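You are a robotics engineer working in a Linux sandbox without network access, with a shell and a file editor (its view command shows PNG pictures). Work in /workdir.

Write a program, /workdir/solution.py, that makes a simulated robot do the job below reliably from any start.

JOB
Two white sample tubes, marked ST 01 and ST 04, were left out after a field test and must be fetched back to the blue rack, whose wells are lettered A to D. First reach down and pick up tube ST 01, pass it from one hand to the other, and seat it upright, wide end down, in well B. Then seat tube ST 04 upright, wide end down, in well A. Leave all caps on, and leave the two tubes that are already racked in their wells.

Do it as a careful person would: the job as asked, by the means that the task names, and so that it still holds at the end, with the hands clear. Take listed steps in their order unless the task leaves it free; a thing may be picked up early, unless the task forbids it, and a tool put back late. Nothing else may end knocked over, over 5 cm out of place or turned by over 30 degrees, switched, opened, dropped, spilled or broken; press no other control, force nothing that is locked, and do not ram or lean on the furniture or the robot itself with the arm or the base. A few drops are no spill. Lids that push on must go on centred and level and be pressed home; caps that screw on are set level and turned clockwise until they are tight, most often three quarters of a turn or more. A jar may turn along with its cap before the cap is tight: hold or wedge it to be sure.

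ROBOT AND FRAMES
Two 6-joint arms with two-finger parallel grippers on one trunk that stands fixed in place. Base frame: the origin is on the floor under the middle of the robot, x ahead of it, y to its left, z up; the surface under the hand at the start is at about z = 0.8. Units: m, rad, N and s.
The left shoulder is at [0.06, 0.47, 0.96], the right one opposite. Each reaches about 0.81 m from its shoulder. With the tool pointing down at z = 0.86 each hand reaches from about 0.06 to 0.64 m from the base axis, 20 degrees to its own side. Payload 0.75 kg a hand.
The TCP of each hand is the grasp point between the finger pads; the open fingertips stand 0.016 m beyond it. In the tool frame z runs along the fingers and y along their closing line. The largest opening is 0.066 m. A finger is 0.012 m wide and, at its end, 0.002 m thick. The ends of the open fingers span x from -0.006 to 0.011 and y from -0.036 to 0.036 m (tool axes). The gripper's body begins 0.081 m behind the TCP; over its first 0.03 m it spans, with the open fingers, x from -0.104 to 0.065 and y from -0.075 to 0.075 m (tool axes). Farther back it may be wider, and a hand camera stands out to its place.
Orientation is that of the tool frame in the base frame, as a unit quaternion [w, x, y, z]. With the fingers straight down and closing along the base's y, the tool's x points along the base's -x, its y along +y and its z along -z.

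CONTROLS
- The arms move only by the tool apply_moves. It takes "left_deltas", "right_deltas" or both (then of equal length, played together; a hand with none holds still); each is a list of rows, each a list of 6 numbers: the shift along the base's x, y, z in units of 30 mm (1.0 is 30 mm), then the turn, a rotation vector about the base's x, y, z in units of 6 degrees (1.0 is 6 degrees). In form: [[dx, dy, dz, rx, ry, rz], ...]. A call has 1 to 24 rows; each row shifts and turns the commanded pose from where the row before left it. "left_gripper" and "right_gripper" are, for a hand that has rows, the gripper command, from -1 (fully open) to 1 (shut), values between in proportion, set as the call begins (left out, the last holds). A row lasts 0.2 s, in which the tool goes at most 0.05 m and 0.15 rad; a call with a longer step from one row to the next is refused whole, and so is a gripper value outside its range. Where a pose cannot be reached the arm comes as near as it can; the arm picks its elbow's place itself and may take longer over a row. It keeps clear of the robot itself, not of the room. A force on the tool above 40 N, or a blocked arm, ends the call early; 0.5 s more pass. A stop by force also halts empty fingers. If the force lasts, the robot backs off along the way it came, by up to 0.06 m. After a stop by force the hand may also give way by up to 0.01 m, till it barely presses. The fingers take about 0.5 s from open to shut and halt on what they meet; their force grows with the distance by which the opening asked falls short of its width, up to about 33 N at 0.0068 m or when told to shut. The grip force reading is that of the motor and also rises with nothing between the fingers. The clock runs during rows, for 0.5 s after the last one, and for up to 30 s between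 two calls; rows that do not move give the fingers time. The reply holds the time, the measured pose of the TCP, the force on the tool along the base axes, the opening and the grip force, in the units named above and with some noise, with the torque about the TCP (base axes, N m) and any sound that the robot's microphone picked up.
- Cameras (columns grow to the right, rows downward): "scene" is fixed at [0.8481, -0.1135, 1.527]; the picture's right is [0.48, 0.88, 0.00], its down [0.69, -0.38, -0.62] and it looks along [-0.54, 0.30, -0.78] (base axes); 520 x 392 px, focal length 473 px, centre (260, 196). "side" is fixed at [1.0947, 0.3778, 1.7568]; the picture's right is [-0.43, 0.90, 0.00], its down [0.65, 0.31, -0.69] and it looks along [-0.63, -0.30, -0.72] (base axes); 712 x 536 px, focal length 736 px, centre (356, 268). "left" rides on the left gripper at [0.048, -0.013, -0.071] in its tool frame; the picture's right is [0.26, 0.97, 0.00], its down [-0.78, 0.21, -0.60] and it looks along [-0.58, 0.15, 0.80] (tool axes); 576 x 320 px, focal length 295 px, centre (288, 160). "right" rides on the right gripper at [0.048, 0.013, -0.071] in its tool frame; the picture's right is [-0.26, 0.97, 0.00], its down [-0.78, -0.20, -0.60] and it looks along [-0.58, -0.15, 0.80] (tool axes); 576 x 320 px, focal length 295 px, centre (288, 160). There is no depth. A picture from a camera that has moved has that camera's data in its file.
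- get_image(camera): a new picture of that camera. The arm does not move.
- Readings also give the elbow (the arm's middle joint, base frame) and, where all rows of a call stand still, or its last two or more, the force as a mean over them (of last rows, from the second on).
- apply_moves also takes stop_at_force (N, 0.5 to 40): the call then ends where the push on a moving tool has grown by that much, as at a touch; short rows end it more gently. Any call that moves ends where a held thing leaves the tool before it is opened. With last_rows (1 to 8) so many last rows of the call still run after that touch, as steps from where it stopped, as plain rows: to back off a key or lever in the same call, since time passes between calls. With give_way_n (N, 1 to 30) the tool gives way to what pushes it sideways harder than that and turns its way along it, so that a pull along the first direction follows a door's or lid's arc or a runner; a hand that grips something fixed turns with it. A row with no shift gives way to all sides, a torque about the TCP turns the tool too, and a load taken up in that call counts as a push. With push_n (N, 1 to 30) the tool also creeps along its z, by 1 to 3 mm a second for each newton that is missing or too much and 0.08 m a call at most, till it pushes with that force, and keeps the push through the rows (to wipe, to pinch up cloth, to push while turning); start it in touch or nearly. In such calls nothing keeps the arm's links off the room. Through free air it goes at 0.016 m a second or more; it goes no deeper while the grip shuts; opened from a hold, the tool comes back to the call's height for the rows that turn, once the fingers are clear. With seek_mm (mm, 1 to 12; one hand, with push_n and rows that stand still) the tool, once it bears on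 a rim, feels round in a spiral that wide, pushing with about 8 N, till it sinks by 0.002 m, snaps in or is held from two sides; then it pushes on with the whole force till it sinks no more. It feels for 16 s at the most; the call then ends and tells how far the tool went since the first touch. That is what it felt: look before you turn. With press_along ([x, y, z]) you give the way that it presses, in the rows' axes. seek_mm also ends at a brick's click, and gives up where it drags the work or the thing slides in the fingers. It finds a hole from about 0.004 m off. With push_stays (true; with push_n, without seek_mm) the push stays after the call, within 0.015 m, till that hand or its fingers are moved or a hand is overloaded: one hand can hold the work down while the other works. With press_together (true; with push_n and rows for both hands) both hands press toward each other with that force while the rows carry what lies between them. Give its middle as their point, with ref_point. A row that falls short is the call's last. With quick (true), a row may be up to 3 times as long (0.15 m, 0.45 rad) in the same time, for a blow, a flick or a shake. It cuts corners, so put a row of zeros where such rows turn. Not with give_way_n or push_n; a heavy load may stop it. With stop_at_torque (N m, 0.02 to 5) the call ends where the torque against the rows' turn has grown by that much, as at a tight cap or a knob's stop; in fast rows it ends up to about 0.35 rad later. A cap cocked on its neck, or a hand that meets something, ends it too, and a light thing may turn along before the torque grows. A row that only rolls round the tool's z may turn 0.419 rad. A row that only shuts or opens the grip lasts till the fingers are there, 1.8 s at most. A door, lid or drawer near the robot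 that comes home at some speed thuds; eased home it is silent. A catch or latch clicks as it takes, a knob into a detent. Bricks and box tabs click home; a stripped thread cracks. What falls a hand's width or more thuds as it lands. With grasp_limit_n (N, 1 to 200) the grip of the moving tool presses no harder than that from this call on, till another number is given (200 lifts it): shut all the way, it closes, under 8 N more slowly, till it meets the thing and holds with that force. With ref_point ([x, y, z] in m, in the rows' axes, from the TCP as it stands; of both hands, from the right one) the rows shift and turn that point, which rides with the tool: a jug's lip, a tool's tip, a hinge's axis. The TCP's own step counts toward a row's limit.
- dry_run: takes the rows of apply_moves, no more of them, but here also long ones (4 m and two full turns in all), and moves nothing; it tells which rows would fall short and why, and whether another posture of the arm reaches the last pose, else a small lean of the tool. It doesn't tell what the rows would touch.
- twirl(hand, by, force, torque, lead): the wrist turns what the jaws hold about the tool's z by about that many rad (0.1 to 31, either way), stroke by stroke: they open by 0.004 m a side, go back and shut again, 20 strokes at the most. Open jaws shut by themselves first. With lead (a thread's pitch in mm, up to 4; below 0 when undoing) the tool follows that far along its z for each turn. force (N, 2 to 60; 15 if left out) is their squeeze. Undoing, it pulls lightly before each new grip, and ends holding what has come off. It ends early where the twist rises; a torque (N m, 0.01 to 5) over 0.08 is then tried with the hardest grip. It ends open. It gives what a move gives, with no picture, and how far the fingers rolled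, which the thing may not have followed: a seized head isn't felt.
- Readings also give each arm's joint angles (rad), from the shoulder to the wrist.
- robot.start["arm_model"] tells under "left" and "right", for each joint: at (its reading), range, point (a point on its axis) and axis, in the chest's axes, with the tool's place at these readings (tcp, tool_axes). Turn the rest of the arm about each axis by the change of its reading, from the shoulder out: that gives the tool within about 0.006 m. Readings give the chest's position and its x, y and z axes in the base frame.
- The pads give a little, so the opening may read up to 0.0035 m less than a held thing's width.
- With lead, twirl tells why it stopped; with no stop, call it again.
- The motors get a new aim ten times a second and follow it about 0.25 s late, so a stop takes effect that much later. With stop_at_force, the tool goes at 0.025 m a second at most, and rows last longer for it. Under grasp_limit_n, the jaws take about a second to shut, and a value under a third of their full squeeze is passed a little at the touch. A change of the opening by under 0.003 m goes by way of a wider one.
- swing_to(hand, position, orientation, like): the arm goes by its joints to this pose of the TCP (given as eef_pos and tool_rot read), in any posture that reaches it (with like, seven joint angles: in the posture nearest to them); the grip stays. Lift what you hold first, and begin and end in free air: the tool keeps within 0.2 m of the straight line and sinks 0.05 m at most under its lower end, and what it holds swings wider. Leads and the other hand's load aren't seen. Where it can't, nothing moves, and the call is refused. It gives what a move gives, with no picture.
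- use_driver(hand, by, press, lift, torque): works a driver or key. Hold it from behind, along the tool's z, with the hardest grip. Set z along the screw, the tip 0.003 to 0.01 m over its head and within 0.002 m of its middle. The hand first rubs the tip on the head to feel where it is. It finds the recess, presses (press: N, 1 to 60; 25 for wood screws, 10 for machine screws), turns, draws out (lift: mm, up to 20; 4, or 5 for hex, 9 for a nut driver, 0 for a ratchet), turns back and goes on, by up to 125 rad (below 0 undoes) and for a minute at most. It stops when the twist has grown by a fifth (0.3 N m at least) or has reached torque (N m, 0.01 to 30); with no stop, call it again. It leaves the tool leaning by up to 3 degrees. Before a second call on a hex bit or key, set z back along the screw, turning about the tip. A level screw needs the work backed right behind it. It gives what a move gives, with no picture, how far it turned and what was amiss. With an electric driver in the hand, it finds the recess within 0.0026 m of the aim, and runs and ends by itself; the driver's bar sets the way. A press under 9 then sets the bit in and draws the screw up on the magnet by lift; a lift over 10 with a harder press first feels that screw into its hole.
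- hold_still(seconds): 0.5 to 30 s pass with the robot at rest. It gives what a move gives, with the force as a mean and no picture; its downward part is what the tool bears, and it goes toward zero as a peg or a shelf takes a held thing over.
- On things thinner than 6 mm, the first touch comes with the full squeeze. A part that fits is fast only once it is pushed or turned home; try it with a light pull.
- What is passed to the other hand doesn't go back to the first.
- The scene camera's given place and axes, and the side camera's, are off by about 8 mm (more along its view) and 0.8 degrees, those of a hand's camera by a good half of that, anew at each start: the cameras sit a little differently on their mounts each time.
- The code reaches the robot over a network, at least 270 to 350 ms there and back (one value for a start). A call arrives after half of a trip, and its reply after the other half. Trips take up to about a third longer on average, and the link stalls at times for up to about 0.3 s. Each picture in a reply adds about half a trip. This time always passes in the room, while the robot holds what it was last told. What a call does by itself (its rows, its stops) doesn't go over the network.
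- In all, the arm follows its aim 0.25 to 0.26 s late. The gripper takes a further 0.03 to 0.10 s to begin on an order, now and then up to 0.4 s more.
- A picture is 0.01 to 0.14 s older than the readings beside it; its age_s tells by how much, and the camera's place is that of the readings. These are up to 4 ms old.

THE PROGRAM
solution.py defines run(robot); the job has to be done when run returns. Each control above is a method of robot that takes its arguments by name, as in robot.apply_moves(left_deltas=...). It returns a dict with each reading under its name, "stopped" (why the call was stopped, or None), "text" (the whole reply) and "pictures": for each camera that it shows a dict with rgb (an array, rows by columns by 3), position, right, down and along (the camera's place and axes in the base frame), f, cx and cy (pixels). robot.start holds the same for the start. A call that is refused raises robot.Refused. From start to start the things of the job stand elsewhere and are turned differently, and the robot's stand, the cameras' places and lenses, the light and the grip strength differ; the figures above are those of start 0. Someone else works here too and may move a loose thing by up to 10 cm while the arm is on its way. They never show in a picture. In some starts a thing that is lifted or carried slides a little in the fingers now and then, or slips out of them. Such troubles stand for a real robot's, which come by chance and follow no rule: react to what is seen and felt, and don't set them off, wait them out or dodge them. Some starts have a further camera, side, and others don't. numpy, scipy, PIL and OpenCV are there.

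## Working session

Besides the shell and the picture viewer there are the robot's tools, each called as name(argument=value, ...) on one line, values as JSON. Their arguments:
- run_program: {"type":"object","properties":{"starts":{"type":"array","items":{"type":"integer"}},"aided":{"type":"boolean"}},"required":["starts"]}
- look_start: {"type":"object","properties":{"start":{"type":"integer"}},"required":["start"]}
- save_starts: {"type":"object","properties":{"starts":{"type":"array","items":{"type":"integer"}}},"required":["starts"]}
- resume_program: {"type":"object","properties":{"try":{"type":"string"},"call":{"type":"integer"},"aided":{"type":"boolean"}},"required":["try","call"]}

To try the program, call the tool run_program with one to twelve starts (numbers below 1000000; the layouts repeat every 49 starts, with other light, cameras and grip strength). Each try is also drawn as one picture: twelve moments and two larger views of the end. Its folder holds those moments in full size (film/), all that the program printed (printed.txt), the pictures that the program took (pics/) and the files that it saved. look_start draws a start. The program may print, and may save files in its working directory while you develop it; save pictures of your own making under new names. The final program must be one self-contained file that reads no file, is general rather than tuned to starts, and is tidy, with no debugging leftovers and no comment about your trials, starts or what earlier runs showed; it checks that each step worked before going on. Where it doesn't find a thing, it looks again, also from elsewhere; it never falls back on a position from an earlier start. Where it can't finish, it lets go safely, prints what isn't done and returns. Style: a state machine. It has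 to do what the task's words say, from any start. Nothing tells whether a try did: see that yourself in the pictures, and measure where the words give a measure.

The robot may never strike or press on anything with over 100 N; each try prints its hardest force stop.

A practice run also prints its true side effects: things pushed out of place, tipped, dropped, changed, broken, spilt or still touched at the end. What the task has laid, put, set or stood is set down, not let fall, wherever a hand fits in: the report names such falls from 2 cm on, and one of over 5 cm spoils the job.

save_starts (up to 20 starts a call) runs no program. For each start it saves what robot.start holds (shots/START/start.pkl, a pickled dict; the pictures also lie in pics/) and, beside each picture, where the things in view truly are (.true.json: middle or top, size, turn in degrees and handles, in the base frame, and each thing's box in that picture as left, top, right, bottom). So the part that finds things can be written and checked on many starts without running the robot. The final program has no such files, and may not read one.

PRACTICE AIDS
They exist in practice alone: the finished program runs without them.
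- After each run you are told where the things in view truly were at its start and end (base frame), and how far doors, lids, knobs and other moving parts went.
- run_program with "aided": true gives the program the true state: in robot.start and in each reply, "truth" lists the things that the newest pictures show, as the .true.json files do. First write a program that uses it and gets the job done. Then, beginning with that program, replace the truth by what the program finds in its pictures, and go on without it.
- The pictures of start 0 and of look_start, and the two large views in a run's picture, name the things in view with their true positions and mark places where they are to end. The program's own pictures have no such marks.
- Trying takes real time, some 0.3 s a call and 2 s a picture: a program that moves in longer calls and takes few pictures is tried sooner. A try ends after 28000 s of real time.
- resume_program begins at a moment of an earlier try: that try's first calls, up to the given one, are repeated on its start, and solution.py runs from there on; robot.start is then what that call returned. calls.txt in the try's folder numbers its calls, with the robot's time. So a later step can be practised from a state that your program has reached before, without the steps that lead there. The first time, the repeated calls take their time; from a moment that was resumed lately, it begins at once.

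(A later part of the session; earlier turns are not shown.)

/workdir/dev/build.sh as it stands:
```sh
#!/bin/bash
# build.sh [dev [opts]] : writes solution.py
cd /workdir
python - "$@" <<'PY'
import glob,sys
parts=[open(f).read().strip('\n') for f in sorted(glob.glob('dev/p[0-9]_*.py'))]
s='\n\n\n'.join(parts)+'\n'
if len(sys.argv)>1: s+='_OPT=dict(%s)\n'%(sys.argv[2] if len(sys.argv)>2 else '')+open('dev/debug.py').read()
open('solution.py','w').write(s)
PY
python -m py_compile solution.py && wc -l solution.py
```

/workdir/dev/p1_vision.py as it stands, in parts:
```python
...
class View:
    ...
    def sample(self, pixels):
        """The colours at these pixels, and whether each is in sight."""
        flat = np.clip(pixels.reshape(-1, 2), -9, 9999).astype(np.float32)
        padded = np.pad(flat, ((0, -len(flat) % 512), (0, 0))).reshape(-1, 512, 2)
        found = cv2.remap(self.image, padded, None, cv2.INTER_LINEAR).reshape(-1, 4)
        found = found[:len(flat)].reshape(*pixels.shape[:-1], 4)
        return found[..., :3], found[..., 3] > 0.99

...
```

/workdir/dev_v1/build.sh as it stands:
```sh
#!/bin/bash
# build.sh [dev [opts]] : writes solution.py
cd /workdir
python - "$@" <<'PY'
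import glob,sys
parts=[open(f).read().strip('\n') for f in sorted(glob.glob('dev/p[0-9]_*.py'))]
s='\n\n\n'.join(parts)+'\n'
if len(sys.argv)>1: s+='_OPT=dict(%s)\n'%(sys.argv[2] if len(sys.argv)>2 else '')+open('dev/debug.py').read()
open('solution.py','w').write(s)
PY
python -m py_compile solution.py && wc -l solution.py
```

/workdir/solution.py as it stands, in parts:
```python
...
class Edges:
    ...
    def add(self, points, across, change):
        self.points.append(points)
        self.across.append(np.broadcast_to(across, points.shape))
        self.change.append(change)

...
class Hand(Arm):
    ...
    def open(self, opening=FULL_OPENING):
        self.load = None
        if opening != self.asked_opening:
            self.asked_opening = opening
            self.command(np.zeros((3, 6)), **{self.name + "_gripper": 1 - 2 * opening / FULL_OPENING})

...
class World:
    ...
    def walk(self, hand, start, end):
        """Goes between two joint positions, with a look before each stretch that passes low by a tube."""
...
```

```bash
cd /workdir/dev; ./build.sh; cat p1_vision.py
```

```text
2040 solution.py

# -------------------------------------------------------------------- pictures

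BRIGHTER = np.ones(3) / 3
LESS_BLUE = np.array([0.8, 0.2, -0.5])
ANY_CHANGE = np.zeros(3)


class View:
    """A picture, its camera's pose, a mask of the pixels that show the room, and the hand, if any, that took it."""

    def __init__(self, picture, hand=None):
        self.hand = hand
        rgb = np.asarray(picture["rgb"], np.float32)[..., :3]
        self.image = np.dstack([rgb, np.ones(rgb.shape[:2], np.float32)])
        self.camera = Pose(picture["position"], Rotation.from_matrix(np.column_stack(
            [picture["right"], picture["down"], picture["along"]])).as_matrix())
        self.f = picture["f"]
        self.centre = np.array([picture["cx"], picture["cy"]]) - 0.5

    def project(self, points):
        q = self.camera.local(points)
        return q[..., :2] / np.maximum(q[..., 2:], 1e-4) * self.f + self.centre

    def rays(self, pixels):
        return unit(np.insert((pixels - self.centre) / self.f, 2, 1.0, -1)) @ self.camera.R.T

    def pixel_size(self, point):
        return max(self.camera.local(point)[2], 0.02) / self.f

    def sample(self, pixels):
        """The colours at these pixels, and whether each is in sight."""
        flat = np.clip(pixels.reshape(-1, 2), -9, 9999).astype(np.float32)
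        padded = np.pad(flat, ((0, -len(flat) % 512), (0, 0))).reshape(-1, 512, 2)
        found = cv2.remap(self.image, padded, None, cv2.INTER_LINEAR).reshape(-1, 4)
        found = found[:len(flat)].reshape(*pixels.shape[:-1], 4)
        return found[..., :3], found[..., 3] > 0.99

    def look(self, points):
        return self.sample(self.project(points))

    def hide(self, corners, margin=0):
        """Masks the convex body with these corners."""
        corners = corners[self.camera.local(corners)[:, 2] > 0.005]
        if len(corners) > 2:
            hull = cv2.convexHull(self.project(corners).round().astype(np.int32))
            mask = np.zeros(self.image.shape[:2], np.uint8)
            cv2.fillConvexPoly(mask, hull, 1)
            cv2.polylines(mask, [hull], True, 1, 2 * margin + 1)
            self.image[mask > 0, 3] = 0

    def without(self, spheres, target):
        """A copy in which those spheres are masked that are nearer than the target point."""
        view = copy.copy(self)
        mask = np.ones(self.image.shape[:2], np.uint8)
        nearer = length(spheres[:, :3] - self.camera.p) < length(target - self.camera.p)
        for sphere in spheres[nearer & (self.camera.local(spheres[:, :3])[:, 2] > 2 * spheres[:, 3])]:
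            cv2.circle(mask, self.project(sphere[:3]).round().astype(int).tolist(),
                       int(sphere[3] / self.pixel_size(sphere[:3])), 0, -1)
        view.image = np.dstack([self.image[..., :3], self.image[..., 3] * mask])
        return view


class Edges:
    """Short stretches of a model's edges, each with the colour change expected across it."""
    STEPS = np.linspace(0.1, 0.9, 7)

    def __init__(self):
        self.points, self.across, self.change = [], [], []

    def add(self, points, across, change):
        self.points.append(points)
        self.across.append(np.broadcast_to(across, points.shape))
        self.change.append(change)

    def line(self, a, b, across, change, pieces=1):
        for i in range(pieces):
            self.add(a + np.outer((i + self.STEPS) / pieces, b - a), across, change)

    def arc(self, centre, first, second, radius, span, change, across=None):
        angles = span[0] + self.STEPS * (span[1] - span[0])
        radial = np.outer(np.cos(angles), first) + np.outer(np.sin(angles), second)
        self.add(centre + radius * radial, radial if across is None else across, change)

    def drop(self, is_hidden):
        keep = ~is_hidden(np.array(self.points)).any(1)
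        self.points, self.across, self.change = (
            list(itertools.compress(part, keep)) for part in (self.points, self.across, self.change))


def measure_edges(view, edges, pivot, offsets, blur):
    """Per stretch in sight: the edge strength at each pixel offset across it, and the
    pixels that it travels per unit of shift and of turn about the pivot."""
    points, across, change = map(np.array, (edges.points, edges.across, edges.change))
    if not len(points):
        return np.zeros((0, len(offsets))), np.zeros((0, 6))
    pixels = view.project(points)
    normals = unit(np.gradient(pixels, axis=1))[..., ::-1] * [1, -1]
    outward = view.project(points + 1e-4 * across) - pixels
    normals *= np.sign((normals * outward).sum((1, 2)))[:, None, None]
    colours, seen = view.sample(pixels[:, :, None] + normals[:, :, None] * offsets[:, None])
    clear = seen.all(1)
    pitch = offsets[1] - offsets[0]
    slope = gaussian_filter1d(colours.mean(1), blur / pitch, axis=1, order=1, mode="nearest") / pitch
    strength = np.where(change.any(1)[:, None], np.maximum(np.einsum("ntc,nc->nt", slope, change), 0),
                        np.sqrt((slope ** 2).mean(2)))
    blind = maximum_filter1d(~clear, int(4 / pitch) + 1, axis=1)
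    strength[blind] = 0
    middle = len(Edges.STEPS) // 2
    centre, normal = points[:, middle], normals[:, middle]
    shift = np.stack([((view.project(centre + 1e-5 * e) - pixels[:, middle]) * normal).sum(1) / 1e-5
                      for e in np.eye(3)], 1)
    usable = ~blind[:, len(offsets) // 2] & (view.camera.local(centre)[:, 2] > 0.02)
    return strength[usable], np.hstack([shift, np.cross(centre - pivot, shift)])[usable]


class Fit:
    """A fitted pose, with how many of its edges were in sight and how many were found."""

    def __init__(self, pose, in_sight=0, found=0):
        self.pose, self.in_sight, self.found = pose, in_sight, found
        self.likeness = self.merit = 0
        self.support = found / max(in_sight, 1)


def fit_edges(views, model, pose, anchor, slack, prior=None, reaches=(5, 3, 2)):
    """Moves a model until its edges lie on those of the pictures.

    model(pose, view) gives its Edges. The anchor is the model's point about which it is
    turned; slack (6 x 6) is the covariance of that point's shift and turn from the prior pose.
    """
    prior = prior or pose
    stiffness = np.linalg.inv(slack)
    fit = Fit(pose)
    for reach in reaches:
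        pivot = pose.point(anchor)
        offsets = np.arange(-reach - 3, reach + 3.1, 0.5)
        strength, motion = (np.vstack(part) for part in zip(
            *(measure_edges(view, model(pose, view), pivot, offsets, max(0.8, reach / 5)) for view in views)))
        if len(motion) < 6:
            return Fit(pose)
        drift = (prior @ Pose(anchor)).step_to(pose @ Pose(anchor))
        merit = strength / (strength + 10)
        rows = np.arange(len(motion))
        basis = np.linalg.cholesky(np.linalg.inv(stiffness + motion.T @ motion * 8 / len(rows) / reach ** 2))

        def score(trials):
            steps = trials @ basis.T
            places = np.clip((steps @ motion.T - offsets[0]) * 2, 0, len(offsets) - 1).round().astype(int)
            return merit[rows, places].sum(1) - 0.1 * ((steps + drift) @ stiffness * (steps + drift)).sum(1)

        step = basis @ anneal(score, np.zeros(6), np.ones(6), count=600)[0] if reach > 2 else np.zeros(6)
        before, here, after = strength[:, :-2], strength[:, 1:-1], strength[:, 2:]
        peaks = (here > before) & (here >= after) & (np.minimum(before, after) > 0)
        places = offsets[1:-1] + 0.25 * (after - before) / np.maximum(2 * here - before - after, 1e-6)
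        for _ in range(4):
            misses = places - (motion @ step)[:, None]
            weights = peaks * merit[:, 1:-1] / (1 + (misses / 0.8) ** 2) ** 2
            best = weights.argmax(1)
            weight = weights[rows, best] / 0.35 ** 2
            normal = stiffness + motion.T @ (motion * weight[:, None])
            step = np.linalg.solve(normal, motion.T @ (weight * places[rows, best]) - stiffness @ drift)
        pose = pose.nudged(step, pivot)
        found = peaks[rows, best] & (np.abs(misses[rows, best]) < 1) & (here[rows, best] > 3)
        fit = Fit(pose, len(rows), int(found.sum()))
    return fit


def slack_of(shift, tilt):
    return np.diag(np.r_[np.broadcast_to(shift, 3), np.broadcast_to(tilt, 3)] ** 2)


def facing(points, axes, camera):
    """Directions square to an axis: toward the camera, and sideways to it."""
    toward = camera - points
    toward = unit(toward - (toward * axes).sum(-1, keepdims=True) * axes)
    return toward, np.cross(axes, toward)


def add_outline(edges, view, centre, axis, radius, heights, change, pieces=1):
    """Adds both outlines of a cylinder."""
    toward, side = facing(centre, axis, view.camera.p)
    lean = min(radius / max((view.camera.p - centre) @ toward, radius), 0.9)
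    for sign in (-1, 1):
        out = lean * toward + sign * np.sqrt(1 - lean ** 2) * side
        low, high = (centre + h * axis + radius * out for h in heights)
        edges.line(low, high, out, change, pieces)


# ---------------------------------------------------------------------- fingers

def finger_outline(side, opening):
    """A finger's outline as its hand's camera sees it, in the tool frame."""
    outline = np.array([[0.0130, 0.0088, -0.002], [0.0092, 0.0015, 0.016], [0.0080, -0.0002, 0.016],
                        [-0.0005, -0.0002, 0.016], [-0.0067, 0.0014, -0.002]])
    return (outline + [0, opening / 2, 0]) * [1, side, 1]


def finger_corners(side, opening):
    """Corners of a wedge that encloses a finger, in the tool frame."""
    corners = np.array([(x, y, z) for z, xs, ys in ((0.016, (-0.001, 0.010), (0, 0.002)),
                                                    (-0.045, (-0.022, 0.027), (0, 0.024)))
                        for x in xs for y in ys])
    return (corners + [0, opening / 2, 0]) * [1, side, 1]


def fit_fingers(view, tool, opening):
    """Finds the tool frame from the dark outline of the open fingers."""
    def model(pose, _):
        edges = Edges()
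        for side in (-1, 1):
            a, b, c, d, e = pose.point(finger_outline(side, opening))
            edges.line(a, b, pose.R[:, 0], BRIGHTER, 3)
            edges.line(c, d, pose.axis, BRIGHTER, 2)
            edges.line(d, e, -pose.R[:, 0], BRIGHTER, 3)
        return edges

    edges = model(tool, view)
    points = np.array(edges.points)[:, 3]
    pixels = view.project(points)
    along = unit(view.project(np.array(edges.points)[:, 4]) - pixels)[:, ::-1] * [1, -1]
    outward = view.project(points + 1e-3 * np.array(edges.across)[:, 3]) - pixels
    normals = along * np.sign((along * outward).sum(1, keepdims=True))

    def score(shifts):
        pixels = view.project(points + shifts[:, None])
        total = 0
        for gap in (3, 7):
            outer, inner = (np.log(view.sample(pixels + s * gap * normals)[0].mean(-1) + 25) for s in (1, -1))
            total = total + np.clip(outer - inner, -0.7, 0.7).mean(1) - 0.3 * inner.mean(1)
        return total

    shift = anneal(score, np.zeros(3), np.full(3, 0.005), rounds=7, count=1500)[0]
    return fit_edges([view], model, tool.shifted(shift), np.zeros(3), slack_of(0.005, 0.5 * DEG), tool,
                     (8, 5, 3, 2))


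# ------------------------------------------------------------------------ tubes
# A tube's frame has its origin in the middle of the foot and z toward the cap.

TUBE_LENGTH = 0.195
FOOT_RADIUS = 0.0205
SHAFT_RADIUS = 0.0095
CAP_RADIUS = 0.011
TUBE_MIDDLE, TUBE_BANDS = 0.125, (0.076, 0.17)
# Height and radius of the places by which a tube is known.
TUBE_SPOTS = np.array([
    (0.058, 0.0145), (0.081, 0.0100),                                       # collar, brown band
    (0.096, 0.0095), (0.111, 0.0095), (0.126, 0.0095), (0.141, 0.0095), (0.156, 0.0095),  # shaft
    (0.168, 0.0090), (0.187, 0.0110)])                                      # dark band, cap
TUBE_MARKS = np.outer([0.06, 0.18], UP)
TUBE_SPHERES = np.vstack([rod((0, 0, 0.012), (0, 0, 0.012), FOOT_RADIUS + 0.002, 1),
                          rod((0, 0, 0.035), (0, 0, 0.055), 0.016, 2), rod((0, 0, 0.075), (0, 0, 0.186), 0.012, 9)])


def tube_pose(middle, axis, like=None):
    axis, like = unit(axis), like or Pose()
    return Pose(middle - TUBE_MIDDLE * axis, swing(like.axis, axis) @ like.R)


def tube_likeness(view, middles, axes):
    """How much the picture looks like a tube at each of these places: 0 to 1."""
    toward, side = (v[:, None, None] for v in facing(middles, axes, view.camera.p))
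    heights, radii = TUBE_SPOTS.T[:, :, None, None]
    lateral = np.array([-1.4, -0.55, 0, 0.55, 1.4])[:, None]
    forward = np.sqrt(np.maximum(1 - lateral ** 2, 0))
    colours, seen = view.look(middles[:, None, None] + (heights - TUBE_MIDDLE) * axes[:, None, None]
                              + radii * (lateral * side + forward * toward))
    logs = np.log(colours + 20)
    light = logs.mean(-1)[:, :, 1:4]
    shown = seen[:, :, 1:4].all(-1)

    def step(bright, dark, full):
        contrast = np.clip((light[:, bright] - light[:, dark]) / full, -1, 1)
        return np.where(shown[:, bright] & shown[:, dark], (contrast.mean(1) + contrast.min(1)) / 2, 0.3)

    bands = step(6, 7, 0.5) + step(8, 7, 0.5) + step(2, 1, 0.3) + 0.7 * step(0, 1, 0.3)
    outline = np.abs(logs[:, :, [0, 4]] - logs[:, :, [1, 3]]).max(-1)
    outline = np.where(seen[:, :, [0, 4]] & seen[:, :, [1, 3]], ramp(outline, 0.25), 0.3).mean(1).min(1)
    shaft = light[:, 2:7].max(-1)
    both = shown[:, 2:6] & shown[:, 3:7]
    uneven = np.where(both, ramp(np.abs(np.diff(shaft)), 0.4), 0.3).mean(1)
    tint = np.where(shown[:, 2:7], ramp(np.ptp(logs[:, 2:7, 1:4], axis=-1).min(-1), 0.5), 0.3).mean(1)
    murky = np.where(shown[:, 2:7], ramp(np.log(130) - shaft, 0.8), 0.2).mean(1)
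    return (bands + 2 * outline - 2 * uneven - tint - 2 * murky) / 5.7


def tube_edges(pose, view):
    edges = Edges()
    for radius, heights, pieces in ((0.0137, (0.018, 0.046), 2), (0.0145, (0.053, 0.063), 1),
                                    (0.0101, (0.076, 0.088), 1), (SHAFT_RADIUS, (0.090, 0.162), 5),
                                    (0.0088, (0.167, 0.175), 1), (CAP_RADIUS, (0.179, 0.192), 1)):
        add_outline(edges, view, pose.p, pose.axis, radius, heights, ANY_CHANGE, pieces)
    toward, side = facing(pose.at(TUBE_MIDDLE), pose.axis, view.camera.p)
    eye = pose.local(view.camera.p)[2]
    rings = [(0.0890, SHAFT_RADIUS, BRIGHTER), (0.1630, SHAFT_RADIUS, -BRIGHTER), (0.0522, 0.0135, BRIGHTER),
             (0.1775, CAP_RADIUS if eye > 0.1775 else 0.0088, BRIGHTER)]
    for (height, radius, change), span in itertools.product(rings, ((-0.9, 0), (0, 0.9))):
        edges.arc(pose.at(height), toward, side, radius, span, change, pose.axis)
    if eye > 0:
        for start in np.arange(-4, 4) * 0.45:
            edges.arc(pose.p, toward, side, FOOT_RADIUS, (start, start + 0.45), ANY_CHANGE)
    return edges


def fit_tube(views, middle, axis, slack, prior=None):
    """Fits a tube from a rough place; gives the fit, with its likeness and its merit in all."""
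    def likeness(middles, axes):
        return np.mean([tube_likeness(view, middles, unit(axes)) for view in views], 0)

    spread = np.minimum(np.sqrt(np.diag(slack)), np.r_[[0.003] * 3, [3 * DEG] * 3])
    best, _ = anneal(lambda x: likeness(x[:, :3], x[:, 3:]), np.r_[middle, axis], spread, rounds=4, count=150)
    reach = int(np.clip(0.004 / min(view.pixel_size(middle) for view in views), 3, 12))
    fit = fit_edges(views, tube_edges, tube_pose(best[:3], best[3:], prior), TUBE_MIDDLE * UP, slack,
                    prior or tube_pose(middle, axis), (reach, 3, 2))
    fit.likeness = likeness(fit.pose.at(TUBE_MIDDLE)[None], fit.pose.axis[None])[0]
    fit.merit = fit.likeness + fit.support
    return fit


def search_tubes(view, middles, axes, slack, most):
    """The tubes that a picture shows at or near any of the given trial places."""
    within = view.look(middles + 0.03 * axes)[1] | view.look(middles - 0.03 * axes)[1]
    middles, axes = middles[within], axes[within]
    scores = np.zeros(len(middles))
    for i in range(0, len(middles), 4000):
        scores[i:i + 4000] = tube_likeness(view, middles[i:i + 4000], axes[i:i + 4000])
    fits = []
    while len(fits) < most and scores.max(initial=0) > 0.3:
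        i = np.argmax(scores)
        fits.append(max((fit_tube([view], middles[i], axes[i], slack) for _ in range(2)), key=lambda fit: fit.merit))
        sight = unit(middles[i] - view.camera.p)
        scores[length(np.cross(middles - middles[i], sight)) < 0.015] = -1
    return [fit for fit in fits if fit.merit > 1.35 and fit.support > 0.7 and fit.found > 15]


def standing_tubes(view):
    """The fits of the tubes that a view shows upright on the table."""
    unsure = 0.008 if view.hand else 0
    middles = table_grid(0.004, TUBE_MIDDLE).reshape(-1, 3)
    middles += RANDOM.normal(size=(len(middles), 1)) * unsure * UP
    axes = unit(UP + RANDOM.normal(size=middles.shape) * unsure * 3)
    fits = search_tubes(view, middles, axes, slack_of((0.01, 0.01, 0.003 + unsure), 0.7 * DEG + 3 * unsure), 7)
    for fit in fits:
        fit.pose = Pose((*fit.pose.at(TUBE_MIDDLE)[:2], TABLE_Z))
    return fits


def band_spots(view, count):
    """Points just over the table where a view most plainly shows something dark between two whites."""
    grid = table_grid(0.002, 0.02)
    colours, seen = view.look(grid)
    white = np.where(seen, np.log(colours.min(-1) + 20), np.nan)
    flanks = [np.minimum(np.roll(white, step, (0, 1)), np.roll(white, -step, (0, 1)))
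              for step in np.round(7 * SIDES[:18:2, :2]).astype(int)]
    contrast = gaussian_filter(np.nan_to_num(np.fmax.reduce(flanks) - white), 1)
    return grid.reshape(-1, 3)[np.argsort(-contrast * (contrast == maximum_filter(contrast, 5)), axis=None)[:count]]


def fallen_tubes(view):
    """The fits of the tubes that a view shows lying or leaning, sought round what may be their bands."""
    spots, count, fits = band_spots(view, 60), 80000, []
    for leaning in (False, True):
        rises = RANDOM.uniform(-15, 80, count) * DEG if leaning else np.full(count, -3 * DEG)
        axes = (about(2, RANDOM.uniform(-np.pi, np.pi, count)) @ about(1, -rises))[..., 0]
        bands = RANDOM.choice(TUBE_BANDS, count)
        heights = np.maximum(FOOT_RADIUS * np.cos(rises) + bands * np.sin(rises), 0.011)
        heights += TABLE_Z + leaning * RANDOM.uniform(0, WELL_RIM, count)
        rays = RANDOM.choice(spots, count) + RANDOM.normal(0, 0.004, (count, 3)) - view.camera.p
        places = view.camera.p + rays * ((heights - view.camera.p[2]) / rays[:, 2])[:, None]
        slack = slack_of(0.02, 5 * DEG) if leaning else slack_of((0.01, 0.01, 0.008 if view.hand else 0.002), 2 * DEG)
        for fit in search_tubes(view, places + (TUBE_MIDDLE - bands[:, None]) * axes, axes, slack, 4):
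            fit.merit -= 0.2 * leaning
            fits.append(fit)
    return fits


def track_tube(views, expected, shift, tilt):
    """The tube within about this shift and tilt of where it is expected, or None."""
    slack = slack_of(shift, tilt)
    draws = RANDOM.normal(size=(8000, 6)) * 1.2
    middles = expected.at(TUBE_MIDDLE) + draws[:, :3] * shift
    axes = unit(expected.axis + draws[:, 3:] * tilt)
    scores = np.mean([tube_likeness(view, middles, axes) for view in views], 0) - 0.005 * (draws ** 2).sum(1)
    fits = [fit_tube(views, expected.at(TUBE_MIDDLE), expected.axis, slack, expected)]
    for _ in range(3):
        i = np.argmax(scores)
        fits.append(fit_tube(views, middles[i], axes[i], slack, expected))
        scores[length(middles - middles[i]) < np.max(shift) / 2] = -9

    def surprise(pose):
        return (length((pose.at(TUBE_MIDDLE) - expected.at(TUBE_MIDDLE)) / shift) ** 2
                + length((pose.axis - expected.axis) / tilt) ** 2)

    best = max(fits, key=lambda fit: fit.merit + 0.01 * fit.found - 0.02 * surprise(fit.pose))
    if len(views) > 1:
        borne_out = best.merit > 0.95 and sum(shows_tube(view, best.pose) for view in views) > 1
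    else:
        borne_out = best.merit > 1.05 and best.support > 0.6 and best.found >= 8
    return best if borne_out else None


def shows_tube(view, pose):
    """Whether a picture bears out a tube in just this pose."""
    fit = fit_edges([view], tube_edges, pose, TUBE_MIDDLE * UP, slack_of(0.0005, 0.3 * DEG), reaches=(2,))
    return fit.found >= 9 and fit.support > 0.6


# ------------------------------------------------------------------------- rack
# The rack's frame lies on the table amid the wells, with y toward A and the letters at -x.

WELL_Y = {"A": 0.099, "B": 0.033, "C": -0.033, "D": -0.099}
OCCUPIED = ["C", "D"]
WELL_FLOOR, WELL_RIM = 0.008, 0.038
WELL_DEPTH = WELL_RIM - WELL_FLOOR
WELL_RADIUS, WALL_RADIUS = 0.0239, 0.0272
PLATE = np.array([(-0.0453, -0.1344), (0.037, -0.1344), (0.037, 0.1344), (-0.0453, 0.1344)])
RACK_MARKS = np.array([(0, 0.1, 0.03), (0, -0.1, 0.03), (0.03, 0, 0)])
RACK_SPHERES = np.vstack([rod((x, -0.115, 0.015), (x, 0.115, 0.015), 0.026, 9) for x in (-0.016, 0.012)])


def well_pose(rack, letter):
    return rack @ Pose([0, WELL_Y[letter], WELL_FLOOR])


def rack_gap(a, b):
    """How far apart two poses of the rack are."""
    return length(a.point(RACK_MARKS) - b.point(RACK_MARKS)).max()


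def blueness(colours):
    return ramp((colours[..., 2] - colours[..., 0]) / (colours[..., 2] + colours[..., 0] + 20) - 0.12, 0.15)


def rack_likeness(view, poses):
    """How much the picture looks like the rack in each of these poses: 0 to 1."""
    def rectangle(margin):
        corners = PLATE + np.sign(PLATE) * margin
        return np.vstack([np.linspace(corners[i - 1], corners[i], 6 + 6 * (i % 2 == 0), endpoint=False)
                          for i in range(4)])

    rims = [(0.02 * np.cos(a), y + 0.02 * np.sin(a), WELL_RIM) for y in WELL_Y.values() for a in range(6)]
    inside = np.vstack([np.insert(rectangle(-0.006), 2, WELL_FLOOR, 1), rims])
    outside = np.insert(np.vstack([rectangle(0.008), rectangle(0.025)]), 2, 0.004, 1)
    total = 0
    for points, sign in ((inside, 1), (outside, -1)):
        colours, seen = view.look(poses.point(points))
        total = total + np.where(seen, sign * (blueness(colours) - 0.5), 0).mean(1)
    return total


def rack_edges(pose, view):
    edges = Edges()
    x, y = pose.R[:, 0], pose.R[:, 1]
    eye = pose.local(view.camera.p)
    for well in WELL_Y.values():
        centre = pose.point([0, well, WELL_RIM])
        toward, side = facing(centre, pose.axis, view.camera.p)
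        for start in np.arange(-6, 6) * np.pi / 6:
            span = (start, start + np.pi / 6)
            near = abs(start + np.pi / 12) < np.pi / 2
            edges.arc(centre, toward, side, WELL_RADIUS, span, BRIGHTER)
            edges.arc(centre, toward, side, WALL_RADIUS, span, -BRIGHTER if near else ANY_CHANGE)
        add_outline(edges, view, pose.point([0, well, 0]), pose.axis, WALL_RADIUS, (0.012, 0.034), ANY_CHANGE)
    for a, b in zip(PLATE, np.roll(PLATE, -1, 0)):
        out = unit(np.array([b[1] - a[1], a[0] - b[0]]))
        faces_camera = (eye[:2] - a) @ out > 0
        for height, change in (((0.0076, -BRIGHTER), (0.0017, LESS_BLUE)) if faces_camera
                               else ((0.0076, LESS_BLUE),)):
            edges.line(pose.point([*a, height]), pose.point([*b, height]), out[0] * x + out[1] * y, change,
                       round(np.linalg.norm(b - a) / 0.027))

    def behind_a_wall(points):
        local = pose.local(points)
        sight = (eye - local) / np.maximum(eye[2] - local[..., 2:], 1e-3)
        rises = np.maximum(WELL_RIM - local[..., 2:], 0) * np.linspace(0.1, 1, 8)
        passing = local[..., None, :2] + rises[..., None] * sight[..., None, :2]
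        distance = np.min([np.hypot(passing[..., 0], passing[..., 1] - well) for well in WELL_Y.values()], 0)
        return (distance.min(-1) < WALL_RADIUS - 0.0005) & (local[..., 2] < WELL_RIM - 0.004)

    edges.drop(behind_a_wall)
    return edges


def hide_near_wall(view, well):
    """Masks the part of a well's wall that lies between the camera and a tube in the well."""
    toward, side = facing(well.p, well.axis, view.camera.p)
    for start in np.arange(-3, 3) * np.pi / 6:
        view.hide(np.array([well.at(height) + radius * (np.cos(a) * toward + np.sin(a) * side)
                            for a in (start, start + np.pi / 6) for radius in (WELL_RADIUS, WALL_RADIUS)
                            for height in (-WELL_FLOOR, WELL_DEPTH)]), 1)


def fit_rack(view, rack, pivot, shift, tilt):
    """The rack as a picture shows it, within about this shift, and this tilt about the pivot,
    of where it is expected; None if it is not there."""
    spread = np.sqrt(np.diag(slack_of(shift, tilt)))

    def score(steps):
        return rack_likeness(view, rack.nudged(steps, pivot)) - 0.004 * ((steps / spread) ** 2).sum(1)

    reach, fits = int(np.clip(0.008 / view.pixel_size(rack.p), 4, 12)), []
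    for rounds in (0, 7, 7):
        step = anneal(score, np.zeros(6), spread, rounds, 400)[0] if rounds else np.zeros(6)
        fit = fit_edges([view], rack_edges, rack.nudged(step, pivot), rack.local(pivot), slack_of(shift, tilt), rack,
                        (reach, 4, 3, 2))
        if fit.support > 0.55 and fit.found > 18 and rack_likeness(view, fit.pose[None]) > 0.15:
            fits.append(fit)
            if fit.support > 0.8:
                break
    return max(fits, key=lambda fit: fit.found * fit.support, default=None)


def search_rack(view):
    """The rack anywhere on the table: its fits, each way round and a well farther either way, with their merits."""
    rows, columns = np.nonzero(blueness(view.image) * view.image[..., 3] > 0.9)
    rays = view.rays(np.column_stack([columns, rows]))
    rays = rays[rays[:, 2] < -0.1]
    places = view.camera.p + rays * ((TABLE_Z + 0.02 - view.camera.p[2]) / rays[:, 2:])
    places = places[within_work_area(places)]
    if len(places) < 50:
        return []
    trials = Pose(places[RANDOM.integers(len(places), size=8000)] - 0.02 * UP,
                  about(2, RANDOM.uniform(-np.pi / 2, np.pi / 2, 8000)))
    best = trials[np.argmax(rack_likeness(view, trials))]
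    fits = []
    for half_turn, along in itertools.product((0, np.pi), (-0.066, 0, 0.066)):
        trial = best @ Pose((0, along, 0), about(2, half_turn))
        fit = fit_rack(view, trial, trial.p, (0.015, 0.015, 0.008), (DEG, DEG, 6 * DEG))
        if fit:
            middles = np.array([well_pose(fit.pose, letter).at(TUBE_MIDDLE) for letter in OCCUPIED])
            fit.merit = fit.found * fit.support + 40 * tube_likeness(view, middles, np.tile(UP, (2, 1))).sum()
            fits.append(fit)
    return fits
```

```bash
cd /workdir; cat dev/p2_label.py; awk 'length>120{print FILENAME": "FNR}' solution.py; python -m pyflakes solution.py 2>&1 | head; python - <<'E'
import ast,re,collections
s=open('solution.py').read(); t=ast.parse(s)
names=set()
for n in ast.walk(t):
    if isinstance(n,(ast.FunctionDef,ast.ClassDef)): names.add(n.name)
    if isinstance(n,ast.Name) and isinstance(n.ctx,ast.Store): names.add(n.id)
    if isinstance(n,ast.Attribute) and isinstance(n.ctx,ast.Store): names.add(n.attr)
    if isinstance(n,ast.alias): names.add(n.asname or n.name)
c=collections.Counter(re.findall(r'\w+',s))
print('used once:',sorted(n for n in names if c[n]<2))
print(re.findall(r'.*(?:open\(|truth|pickle|debug|TODO|trial|start \d).*',s))
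E
```

```text
# ----------------------------------------------------------------------- labels
# Pen strokes of a label in mm: along the tube from its foot, and round it.

LABEL_STROKES = [
    [(113.0, -3.2), (111.3, -4.5), (108.2, -4.5), (106.1, -2.9), (106.8, -1.0), (111.8, 0.8), (113.0, 2.7),
     (111.3, 4.5), (107.6, 4.5), (105.6, 2.9)],
    [(114.9, -4.4), (122.5, -4.4)], [(118.7, -4.4), (118.7, 4.5)],
    [(131.5, -4.6), (133.4, -3.6), (134.2, 0), (133.4, 3.6), (131.5, 4.6), (129.5, 3.6), (128.7, 0),
     (129.5, -3.6), (131.5, -4.6)]]
DIGIT_STROKES = {
    "ST 01": [[(137.4, -3.0), (140.0, -4.5), (140.1, 4.4)], [(137.3, 4.4), (142.8, 4.4)]],
    "ST 04": [[(141.3, 4.5), (141.3, -4.5), (136.5, 2.4), (143.2, 2.4)]]}
LABEL_ALONG, LABEL_ROUND = np.arange(98, 150, 0.5), np.arange(-11, 11.1, 0.5)
LABEL_HEIGHT = 0.124


def draw_label(strokes, blur):
    """A label's ink on the unrolled shaft, blurred by so many mm round and along it."""
    canvas = np.zeros((len(LABEL_ROUND) * 12, len(LABEL_ALONG) * 4), np.float32)
    corner = [LABEL_ALONG[0] - 0.19, 3 * LABEL_ROUND[0] - 0.69]
    cv2.polylines(canvas, [((np.array(s) - corner) * 8).round().astype(np.int32) for s in strokes], False, 1, 9)
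    return gaussian_filter(cv2.resize(canvas, None, fx=0.25, fy=0.25, interpolation=cv2.INTER_AREA), 2 * blur)


def levelled(image):
    return image - gaussian_filter1d(image, 16, axis=-1, mode="reflect")


def read_label(view, pose):
    """The name on a tube and how sure that is (1 is beyond doubt); (None, 0) if no label faces
    the camera; None if the picture is too poor to tell."""
    toward, side = facing(pose.at(LABEL_HEIGHT), pose.axis, view.camera.p)
    angles = LABEL_ROUND[:, None, None] / 1000 / SHAFT_RADIUS
    pixels = view.project(pose.at(LABEL_ALONG / 1000)
                          + SHAFT_RADIUS * (np.cos(angles) * toward + np.sin(angles) * side))
    colours, seen = view.sample(pixels)
    footprint = np.array([0.5 / np.median(length(np.diff(pixels, axis=k))) for k in (0, 1)])
    if seen.mean() < 0.97 or footprint.max() > 2.6:
        return None
    ink = levelled(-np.log(colours.mean(-1) + 20))
    labels = levelled(np.array([draw_label(LABEL_STROKES + strokes, 0.2 + 0.5 * footprint)
                                for strokes in DIGIT_STROKES.values()]))
    rows, best, leaning = len(LABEL_ROUND), 0, 0
    for down, along in itertools.product(range(-19, 20), range(-6, 7)):
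        weight = np.cos(angles[:, 0]) * (np.abs(LABEL_ROUND - down / 2) < 6)[:, None]
        first, second = (weight * np.roll(labels[:, rows - down:2 * rows - down], along, 2)).reshape(2, -1)
        shown = (weight * ink).ravel()
        match = max(shown @ unit(first), shown @ unit(second)) / (length(shown) + 1e-9)
        if match > best:
            shared, telling = np.linalg.lstsq(np.column_stack([first + second, second - first]), shown, None)[0]
            best, leaning = match, telling / shared
    sureness = ramp(best - 0.76, 0.12) * ramp(abs(leaning) - 0.35, 0.4)
    if not sureness:
        return None if best > 0.6 or footprint.max() > 2 else (None, 0)
    return list(DIGIT_STROKES)[int(leaning > 0)], sureness
python3.13: No module named pyflakes
used once: ['__getitem__', '__matmul__', 'align', 'finish', 'give_up', 'hover', 'identify', 'let_go', 'observe', 'rearrange']
['        trials = best + RANDOM.normal(size=(count, len(best))) * spread', '        trials[0] = best', '        scores = score(trials)', '        best = trials[np.argmax(scores)]', '        def score(trials):', '            steps = trials @ basis.T', '    """The tubes that a picture shows at or near any of the given trial places."""', '    trials = Pose(places[RANDOM.integers(len(places), size=8000)] - 0.02 * UP,', '    best = trials[np.argmax(rack_likeness(view, trials))]', '        trial = best @ Pose((0, along, 0), about(2, half_turn))', '        fit = fit_rack(view, trial, trial.p, (0.015, 0.015, 0.008), (DEG, DEG, 6 * DEG))', '    def open(self, opening=FULL_OPENING):', '        self.open(before)', '        hand.open(opening)', '        giver.open()', '        hand.open(NARROW_OPENING)', '        hand.open()', '                    hand.open()']
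```

```bash
cd /workdir/dev; sed -i 's/the given trial places/the given places/; s/\btrials\b/guesses/g; s/\btrial\b/guess/g' p0_base.py p1_vision.py; ./build.sh; cd ..; awk 'length>120' solution.py; md5sum solution.py; cp solution.py dev/old/solution_clean_033.py; python -c "
import random; random.seed(20241222); print([(n,n%49) for n in random.sample(range(1000,1000000),24)])"
```

```text
2040 solution.py
0e20acf47cfdbee2f0f5c6dc887b6684  solution.py
[(581309, 22), (160409, 32), (901929, 35), (236876, 10), (520174, 39), (699361, 33), (308629, 27), (128483, 5), (711886, 14), (115194, 44), (188302, 44), (863400, 20), (685531, 21), (881088, 19), (422066, 29), (277030, 33), (797988, 23), (100277, 23), (994802, 4), (477156, 43), (296797, 4), (248522, 43), (753714, 45), (682242, 15)]
```

run_program(starts=[581309,160409,901929,236876,520174,699361])

```text
start 581309: the program ran to its end; ended at 307 s after 212 calls; force stops 0; side effects: none; picture: runs/033_start581309/film.png
truly, at the start (base frame, m): sample tube middle [0.56, 0.172, 0.895], turned 16.0 degrees; rack well B top [0.534, -0.082, 0.808], turned -90.0 degrees; sample tube middle [0.434, 0.119, 0.895], turned 45.0 degrees; rack well A top [0.534, -0.016, 0.808], turned -90.0 degrees; tube cap middle [0.434, 0.119, 0.986], turned 45.0 degrees; tube cap middle [0.534, -0.148, 0.995], turned -80.0 degrees; tube cap middle [0.56, 0.172, 0.986], turned 16.0 degrees; tube cap middle [0.534, -0.214, 0.995], turned -105.0 degrees; sample tube middle [0.534, -0.148, 0.903], turned -80.0 degrees; sample tube middle [0.534, -0.214, 0.903], turned -105.0 degrees; blue tube rack middle [0.53, -0.115, 0.819], turned -90.0 degrees; crust crumb middle [0.505, 0.209, 0.804], turned -71.0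 degrees; crust crumb middle [0.519, 0.237, 0.804], turned -37.0 degrees; crust crumb middle [0.555, 0.197, 0.803], turned 88.0 degrees; crust crumb middle [0.564, 0.212, 0.803], turned 82.0 degrees; crust crumb middle [0.554, 0.321, 0.804], turned 0.0 degrees
truly, at the end (base frame, m): sample tube middle [0.534, -0.083, 0.903], turned -128.0 degrees; rack well B top [0.534, -0.082, 0.808], turned -90.0 degrees; sample tube middle [0.533, -0.015, 0.903], turned 5.0 degrees; rack well A top [0.534, -0.016, 0.808], turned -90.0 degrees; tube cap middle [0.534, -0.214, 0.995], turned -105.0 degrees; tube cap middle [0.534, -0.148, 0.995], turned -80.0 degrees; sample tube middle [0.534, -0.214, 0.903], turned -105.0 degrees; tube cap middle [0.534, -0.083, 0.995], turned -128.0 degrees; crust crumb middle [0.557, 0.365, 0.804], turned -38.0 degrees; crust crumb middle [0.554, 0.321, 0.804], turned 0.0 degrees; sample tube middle [0.534, -0.148, 0.903], turned -80.0 degrees; crust crumb middle [0.519, 0.237, 0.804], turned -37.0 degrees; crust crumb middle [0.505, 0.209, 0.804], turned -71.0 degrees; grey rock core middle [0.545, -0.551, 0.809], turned -90.0 degrees; brown rock core middle [0.545, -0.591, 0.809], turned -90.0 degrees; crust crumb middle [0.584, 0.248, 0.804], turned 28.0 degrees
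truly, parts that move: tester power switch turns from 0 (shut) to 18 (open) degrees: -0 at the start, -0 to -0 on the way, -0 at the end
Both tubes are seated in their wells.

start 160409: the program ran to its end; ended at 378 s after 245 calls; force stops 0; side effects: none; picture: runs/033_start160409/film.png
truly, at the start (base frame, m): sample tube middle [0.592, 0.305, 0.895], turned 66.0 degrees; rack well B top [0.534, -0.082, 0.808], turned -90.0 degrees; sample tube middle [0.425, 0.087, 0.895], turned 75.0 degrees; rack well A top [0.534, -0.016, 0.808], turned -90.0 degrees; tube cap middle [0.425, 0.087, 0.986], turned 75.0 degrees; tube cap middle [0.534, -0.148, 0.995], turned -80.0 degrees; tube cap middle [0.592, 0.305, 0.986], turned 66.0 degrees; tube cap middle [0.534, -0.214, 0.995], turned -105.0 degrees; sample tube middle [0.534, -0.148, 0.903], turned -80.0 degrees; sample tube middle [0.534, -0.214, 0.903], turned -105.0 degrees; blue tube rack middle [0.53, -0.115, 0.819], turned -90.0 degrees; crust crumb middle [0.505, 0.209, 0.804], turned -71.0 degrees; crust crumb middle [0.519, 0.237, 0.804], turned -37.0 degrees; crust crumb middle [0.554, 0.321, 0.804], turned 0.0 degrees; crust crumb middle [0.555, 0.197, 0.803], turned 88.0 degrees; crust crumb middle [0.564, 0.212, 0.803], turned 82.0 degrees
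truly, at the end (base frame, m): sample tube middle [0.534, -0.083, 0.903], turned -113.0 degrees; rack well B top [0.534, -0.082, 0.808], turned -90.0 degrees; sample tube middle [0.535, -0.019, 0.903], turned 37.0 degrees; rack well A top [0.534, -0.016, 0.808], turned -90.0 degrees; tube cap middle [0.534, -0.214, 0.995], turned -105.0 degrees; tube cap middle [0.534, -0.148, 0.995], turned -80.0 degrees; sample tube middle [0.534, -0.214, 0.903], turned -105.0 degrees; tube cap middle [0.534, -0.083, 0.995], turned -113.0 degrees; crust crumb middle [0.554, 0.321, 0.804], turned 0.0 degrees; sample tube middle [0.534, -0.148, 0.903], turned -80.0 degrees; crust crumb middle [0.519, 0.237, 0.804], turned -37.0 degrees; grey rock core middle [0.545, -0.551, 0.809], turned -90.0 degrees; crust crumb middle [0.505, 0.209, 0.804], turned -71.0 degrees; brown rock core middle [0.545, -0.591, 0.809], turned -90.0 degrees; crust crumb middle [0.584, 0.248, 0.804], turned 28.0 degrees; white core tray middle [0.545, -0.59, 0.806], turned -90.0 degrees
truly, parts that move: tester power switch turns from 0 (shut) to 18 (open) degrees: -0 at the start, -0 to -0 on the way, -0 at the end; green test button slides from 0 (shut) to 4 (open) mm: -0 at the start, -0 to -0 on the way, -0 at the end
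Both tubes are seated in their wells.

start 901929: the program ran to its end; ended at 322 s after 227 calls; force stops 0; side effects: none; picture: runs/033_start901929/film.png
truly, at the start (base frame, m): sample tube middle [0.521, 0.17, 0.895], turned 17.0 degrees; rack well B top [0.534, -0.082, 0.808], turned -90.0 degrees; sample tube middle [0.334, 0.081, 0.895], turned 92.0 degrees; rack well A top [0.534, -0.016, 0.808], turned -90.0 degrees; tube cap middle [0.334, 0.081, 0.986], turned 92.0 degrees; tube cap middle [0.534, -0.148, 0.995], turned -80.0 degrees; tube cap middle [0.534, -0.214, 0.995], turned -105.0 degrees; sample tube middle [0.534, -0.148, 0.903], turned -80.0 degrees; tube cap middle [0.521, 0.17, 0.986], turned 17.0 degrees; sample tube middle [0.534, -0.214, 0.903], turned -105.0 degrees; blue tube rack middle [0.53, -0.115, 0.819], turned -90.0 degrees; crust crumb middle [0.505, 0.209, 0.804], turned -71.0 degrees; crust crumb middle [0.519, 0.237, 0.804], turned -37.0 degrees; crust crumb middle [0.564, 0.212, 0.803], turned 82.0 degrees; crust crumb middle [0.614, 0.138, 0.803], turned -87.0 degrees; crust crumb middle [0.677, 0.041, 0.803], turned 41.0 degrees
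truly, at the end (base frame, m): sample tube middle [0.533, -0.08, 0.903], turned -127.0 degrees; rack well B top [0.534, -0.082, 0.808], turned -90.0 degrees; sample tube middle [0.533, -0.017, 0.903], turned 73.0 degrees; rack well A top [0.534, -0.016, 0.808], turned -90.0 degrees; tube cap middle [0.534, -0.214, 0.995], turned -105.0 degrees; tube cap middle [0.534, -0.148, 0.995], turned -80.0 degrees; sample tube middle [0.534, -0.214, 0.903], turned -105.0 degrees; tube cap middle [0.533, -0.08, 0.995], turned -127.0 degrees; crust crumb middle [0.557, 0.365, 0.804], turned -38.0 degrees; sample tube middle [0.534, -0.148, 0.903], turned -80.0 degrees; crust crumb middle [0.554, 0.321, 0.804], turned 0.0 degrees; crust crumb middle [0.519, 0.237, 0.804], turned -37.0 degrees; crust crumb middle [0.505, 0.209, 0.804], turned -71.0 degrees; grey rock core middle [0.545, -0.551, 0.809], turned -90.0 degrees; crust crumb middle [0.566, 0.543, 0.804], turned -83.0 degrees; brown rock core middle [0.545, -0.591, 0.809], turned -90.0 degrees
Both tubes are seated in their wells.

start 236876: the program ran to its end; ended at 329 s after 227 calls; force stops 0; side effects: none; picture: runs/033_start236876/film.png
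truly, at the start (base frame, m): sample tube middle [0.497, 0.234, 0.895], turned 90.0 degrees; rack well B top [0.534, -0.132, 0.808], turned -90.0 degrees; sample tube middle [0.339, 0.079, 0.895], turned -44.0 degrees; rack well A top [0.534, -0.066, 0.808], turned -90.0 degrees; tube cap middle [0.339, 0.079, 0.986], turned -44.0 degrees; tube cap middle [0.497, 0.234, 0.986], turned 90.0 degrees; tube cap middle [0.534, -0.198, 0.995], turned -80.0 degrees; tube cap middle [0.534, -0.264, 0.995], turned -105.0 degrees; sample tube middle [0.534, -0.198, 0.903], turned -80.0 degrees; crust crumb middle [0.505, 0.159, 0.804], turned -71.0 degrees; crust crumb middle [0.519, 0.187, 0.804], turned -37.0 degrees; sample tube middle [0.534, -0.264, 0.903], turned -105.0 degrees; crust crumb middle [0.564, 0.162, 0.803], turned 82.0 degrees; blue tube rack middle [0.53, -0.165, 0.819], turned -90.0 degrees; crust crumb middle [0.554, 0.271, 0.804], turned 0.0 degrees; crust crumb middle [0.584, 0.198, 0.804], turned 28.0 degrees
truly, at the end (base frame, m): sample tube middle [0.534, -0.132, 0.903], turned -95.0 degrees; rack well B top [0.534, -0.132, 0.808], turned -90.0 degrees; sample tube middle [0.533, -0.068, 0.903], turned -36.0 degrees; rack well A top [0.534, -0.066, 0.808], turned -90.0 degrees; tube cap middle [0.534, -0.264, 0.995], turned -105.0 degrees; tube cap middle [0.534, -0.198, 0.995], turned -80.0 degrees; sample tube middle [0.534, -0.264, 0.903], turned -105.0 degrees; tube cap middle [0.534, -0.132, 0.995], turned -95.0 degrees; sample tube middle [0.534, -0.198, 0.903], turned -80.0 degrees; tube cap middle [0.533, -0.068, 0.995], turned -36.0 degrees; grey rock core middle [0.545, -0.601, 0.809], turned -90.0 degrees; blue tube rack middle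 [0.53, -0.165, 0.819], turned -90.0 degrees; tester power switch middle [0.736, -0.403, 0.891], turned to -0.0 degrees (shut 0.0, open 18.0)
truly, parts that move: tester power switch turns from 0 (shut) to 18 (open) degrees: -0 at the start, -0 to -0 on the way, -0 at the end
Both tubes are seated in their wells.

start 520174: the program ran to its end; ended at 383 s after 240 calls; force stops 0; side effects: none; picture: runs/033_start520174/film.png
truly, at the start (base frame, m): sample tube middle [0.607, 0.299, 0.895], turned 106.0 degrees; rack well B top [0.534, -0.082, 0.808], turned -90.0 degrees; sample tube middle [0.373, 0.166, 0.895], turned -105.0 degrees; rack well A top [0.534, -0.016, 0.808], turned -90.0 degrees; tube cap middle [0.534, -0.148, 0.995], turned -80.0 degrees; tube cap middle [0.534, -0.214, 0.995], turned -105.0 degrees; sample tube middle [0.534, -0.148, 0.903], turned -80.0 degrees; tube cap middle [0.373, 0.166, 0.986], turned -105.0 degrees; sample tube middle [0.534, -0.214, 0.903], turned -105.0 degrees; blue tube rack middle [0.53, -0.115, 0.819], turned -90.0 degrees; gravel stone middle [0.487, 0.776, 0.805], turned 44.0 degrees; pebble middle [0.496, 0.813, 0.804], turned -47.0 degrees; gravel stone middle [0.497, 0.789, 0.803], turned -33.0 degrees; gravel stone middle [0.493, 0.839, 0.805], turned -20.0 degrees; gravel stone middle [0.486, 0.866, 0.804], turned 48.0 degrees; pebble middle [0.504, 0.86, 0.804], turned -50.0 degrees
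truly, at the end (base frame, m): sample tube middle [0.533, -0.081, 0.903], turned -80.0 degrees; rack well B top [0.534, -0.082, 0.808], turned -90.0 degrees; sample tube middle [0.534, -0.016, 0.903], turned 114.0 degrees; rack well A top [0.534, -0.016, 0.808], turned -90.0 degrees; tube cap middle [0.534, -0.214, 0.995], turned -105.0 degrees; tube cap middle [0.534, -0.148, 0.995], turned -80.0 degrees; sample tube middle [0.534, -0.214, 0.903], turned -105.0 degrees; tube cap middle [0.533, -0.081, 0.995], turned -80.0 degrees; crust crumb middle [0.557, 0.365, 0.804], turned -38.0 degrees; crust crumb middle [0.554, 0.321, 0.804], turned 0.0 degrees; sample tube middle [0.534, -0.148, 0.903], turned -80.0 degrees; crust crumb middle [0.519, 0.237, 0.804], turned -37.0 degrees; crust crumb middle [0.505, 0.209, 0.804], turned -71.0 degrees; grey rock core middle [0.545, -0.551, 0.809], turned -90.0 degrees; crust crumb middle [0.584, 0.248, 0.804], turned 28.0 degrees; brown rock core middle [0.545, -0.591, 0.809], turned -90.0 degrees
truly, parts that move: tester power switch turns from 0 (shut) to 18 (open) degrees: -0 at the start, -0 to -0 on the way, -0 at the end; green test button slides from 0 (shut) to 4 (open) mm: -0 at the start, -0 to -0 on the way, -0 at the end
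Both tubes are seated in their wells.

start 699361: the program ran to its end; ended at 317 s after 213 calls; force stops 0; side effects: none; picture: runs/033_start699361/film.png
truly, at the start (base frame, m): sample tube middle [0.555, 0.364, 0.895], turned -47.0 degrees; rack well B top [0.584, -0.032, 0.808], turned -90.0 degrees; sample tube middle [0.424, 0.301, 0.895], turned 55.0 degrees; rack well A top [0.584, 0.034, 0.808], turned -90.0 degrees; tube cap middle [0.424, 0.301, 0.986], turned 55.0 degrees; tube cap middle [0.555, 0.364, 0.986], turned -47.0 degrees; crust crumb middle [0.569, 0.287, 0.804], turned -37.0 degrees; crust crumb middle [0.604, 0.371, 0.804], turned 0.0 degrees; crust crumb middle [0.555, 0.259, 0.804], turned -71.0 degrees; crust crumb middle [0.607, 0.415, 0.804], turned -38.0 degrees; crust crumb middle [0.614, 0.262, 0.803], turned 82.0 degrees; crust crumb middle [0.634, 0.298, 0.804], turned 28.0 degrees; crust crumb middle [0.623, 0.49, 0.803], turned -72.0 degrees; tube cap middle [0.584, -0.098, 0.995], turned -80.0 degrees; sample tube middle [0.584, -0.098, 0.903], turned -80.0 degrees; tube cap middle [0.584, -0.164, 0.995], turned -105.0 degrees
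truly, at the end (base frame, m): sample tube middle [0.584, -0.03, 0.903], turned -127.0 degrees; rack well B top [0.584, -0.032, 0.808], turned -90.0 degrees; sample tube middle [0.583, 0.033, 0.903], turned 114.0 degrees; rack well A top [0.584, 0.034, 0.808], turned -90.0 degrees; tube cap middle [0.584, -0.164, 0.995], turned -105.0 degrees; tube cap middle [0.584, -0.098, 0.995], turned -80.0 degrees; crust crumb middle [0.569, 0.287, 0.804], turned -37.0 degrees; crust crumb middle [0.555, 0.259, 0.804], turned -71.0 degrees; sample tube middle [0.584, -0.164, 0.903], turned -105.0 degrees; grey rock core middle [0.595, -0.501, 0.809], turned -90.0 degrees; crust crumb middle [0.604, 0.371, 0.804], turned 0.0 degrees; crust crumb middle [0.607, 0.415, 0.804], turned -38.0 degrees; brown rock core middle [0.595, -0.541, 0.809], turned -90.0 degrees; white core tray middle [0.595, -0.54, 0.806], turned -90.0 degrees; crust crumb middle [0.614, 0.262, 0.803], turned 82.0 degrees; cream rock core middle [0.595, -0.581, 0.809], turned -90.0 degrees
truly, parts that move: tester power switch turns from 0 (shut) to 18 (open) degrees: -0 at the start, -0 to -0 on the way, -0 at the end
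Both tubes are seated in their wells.
```

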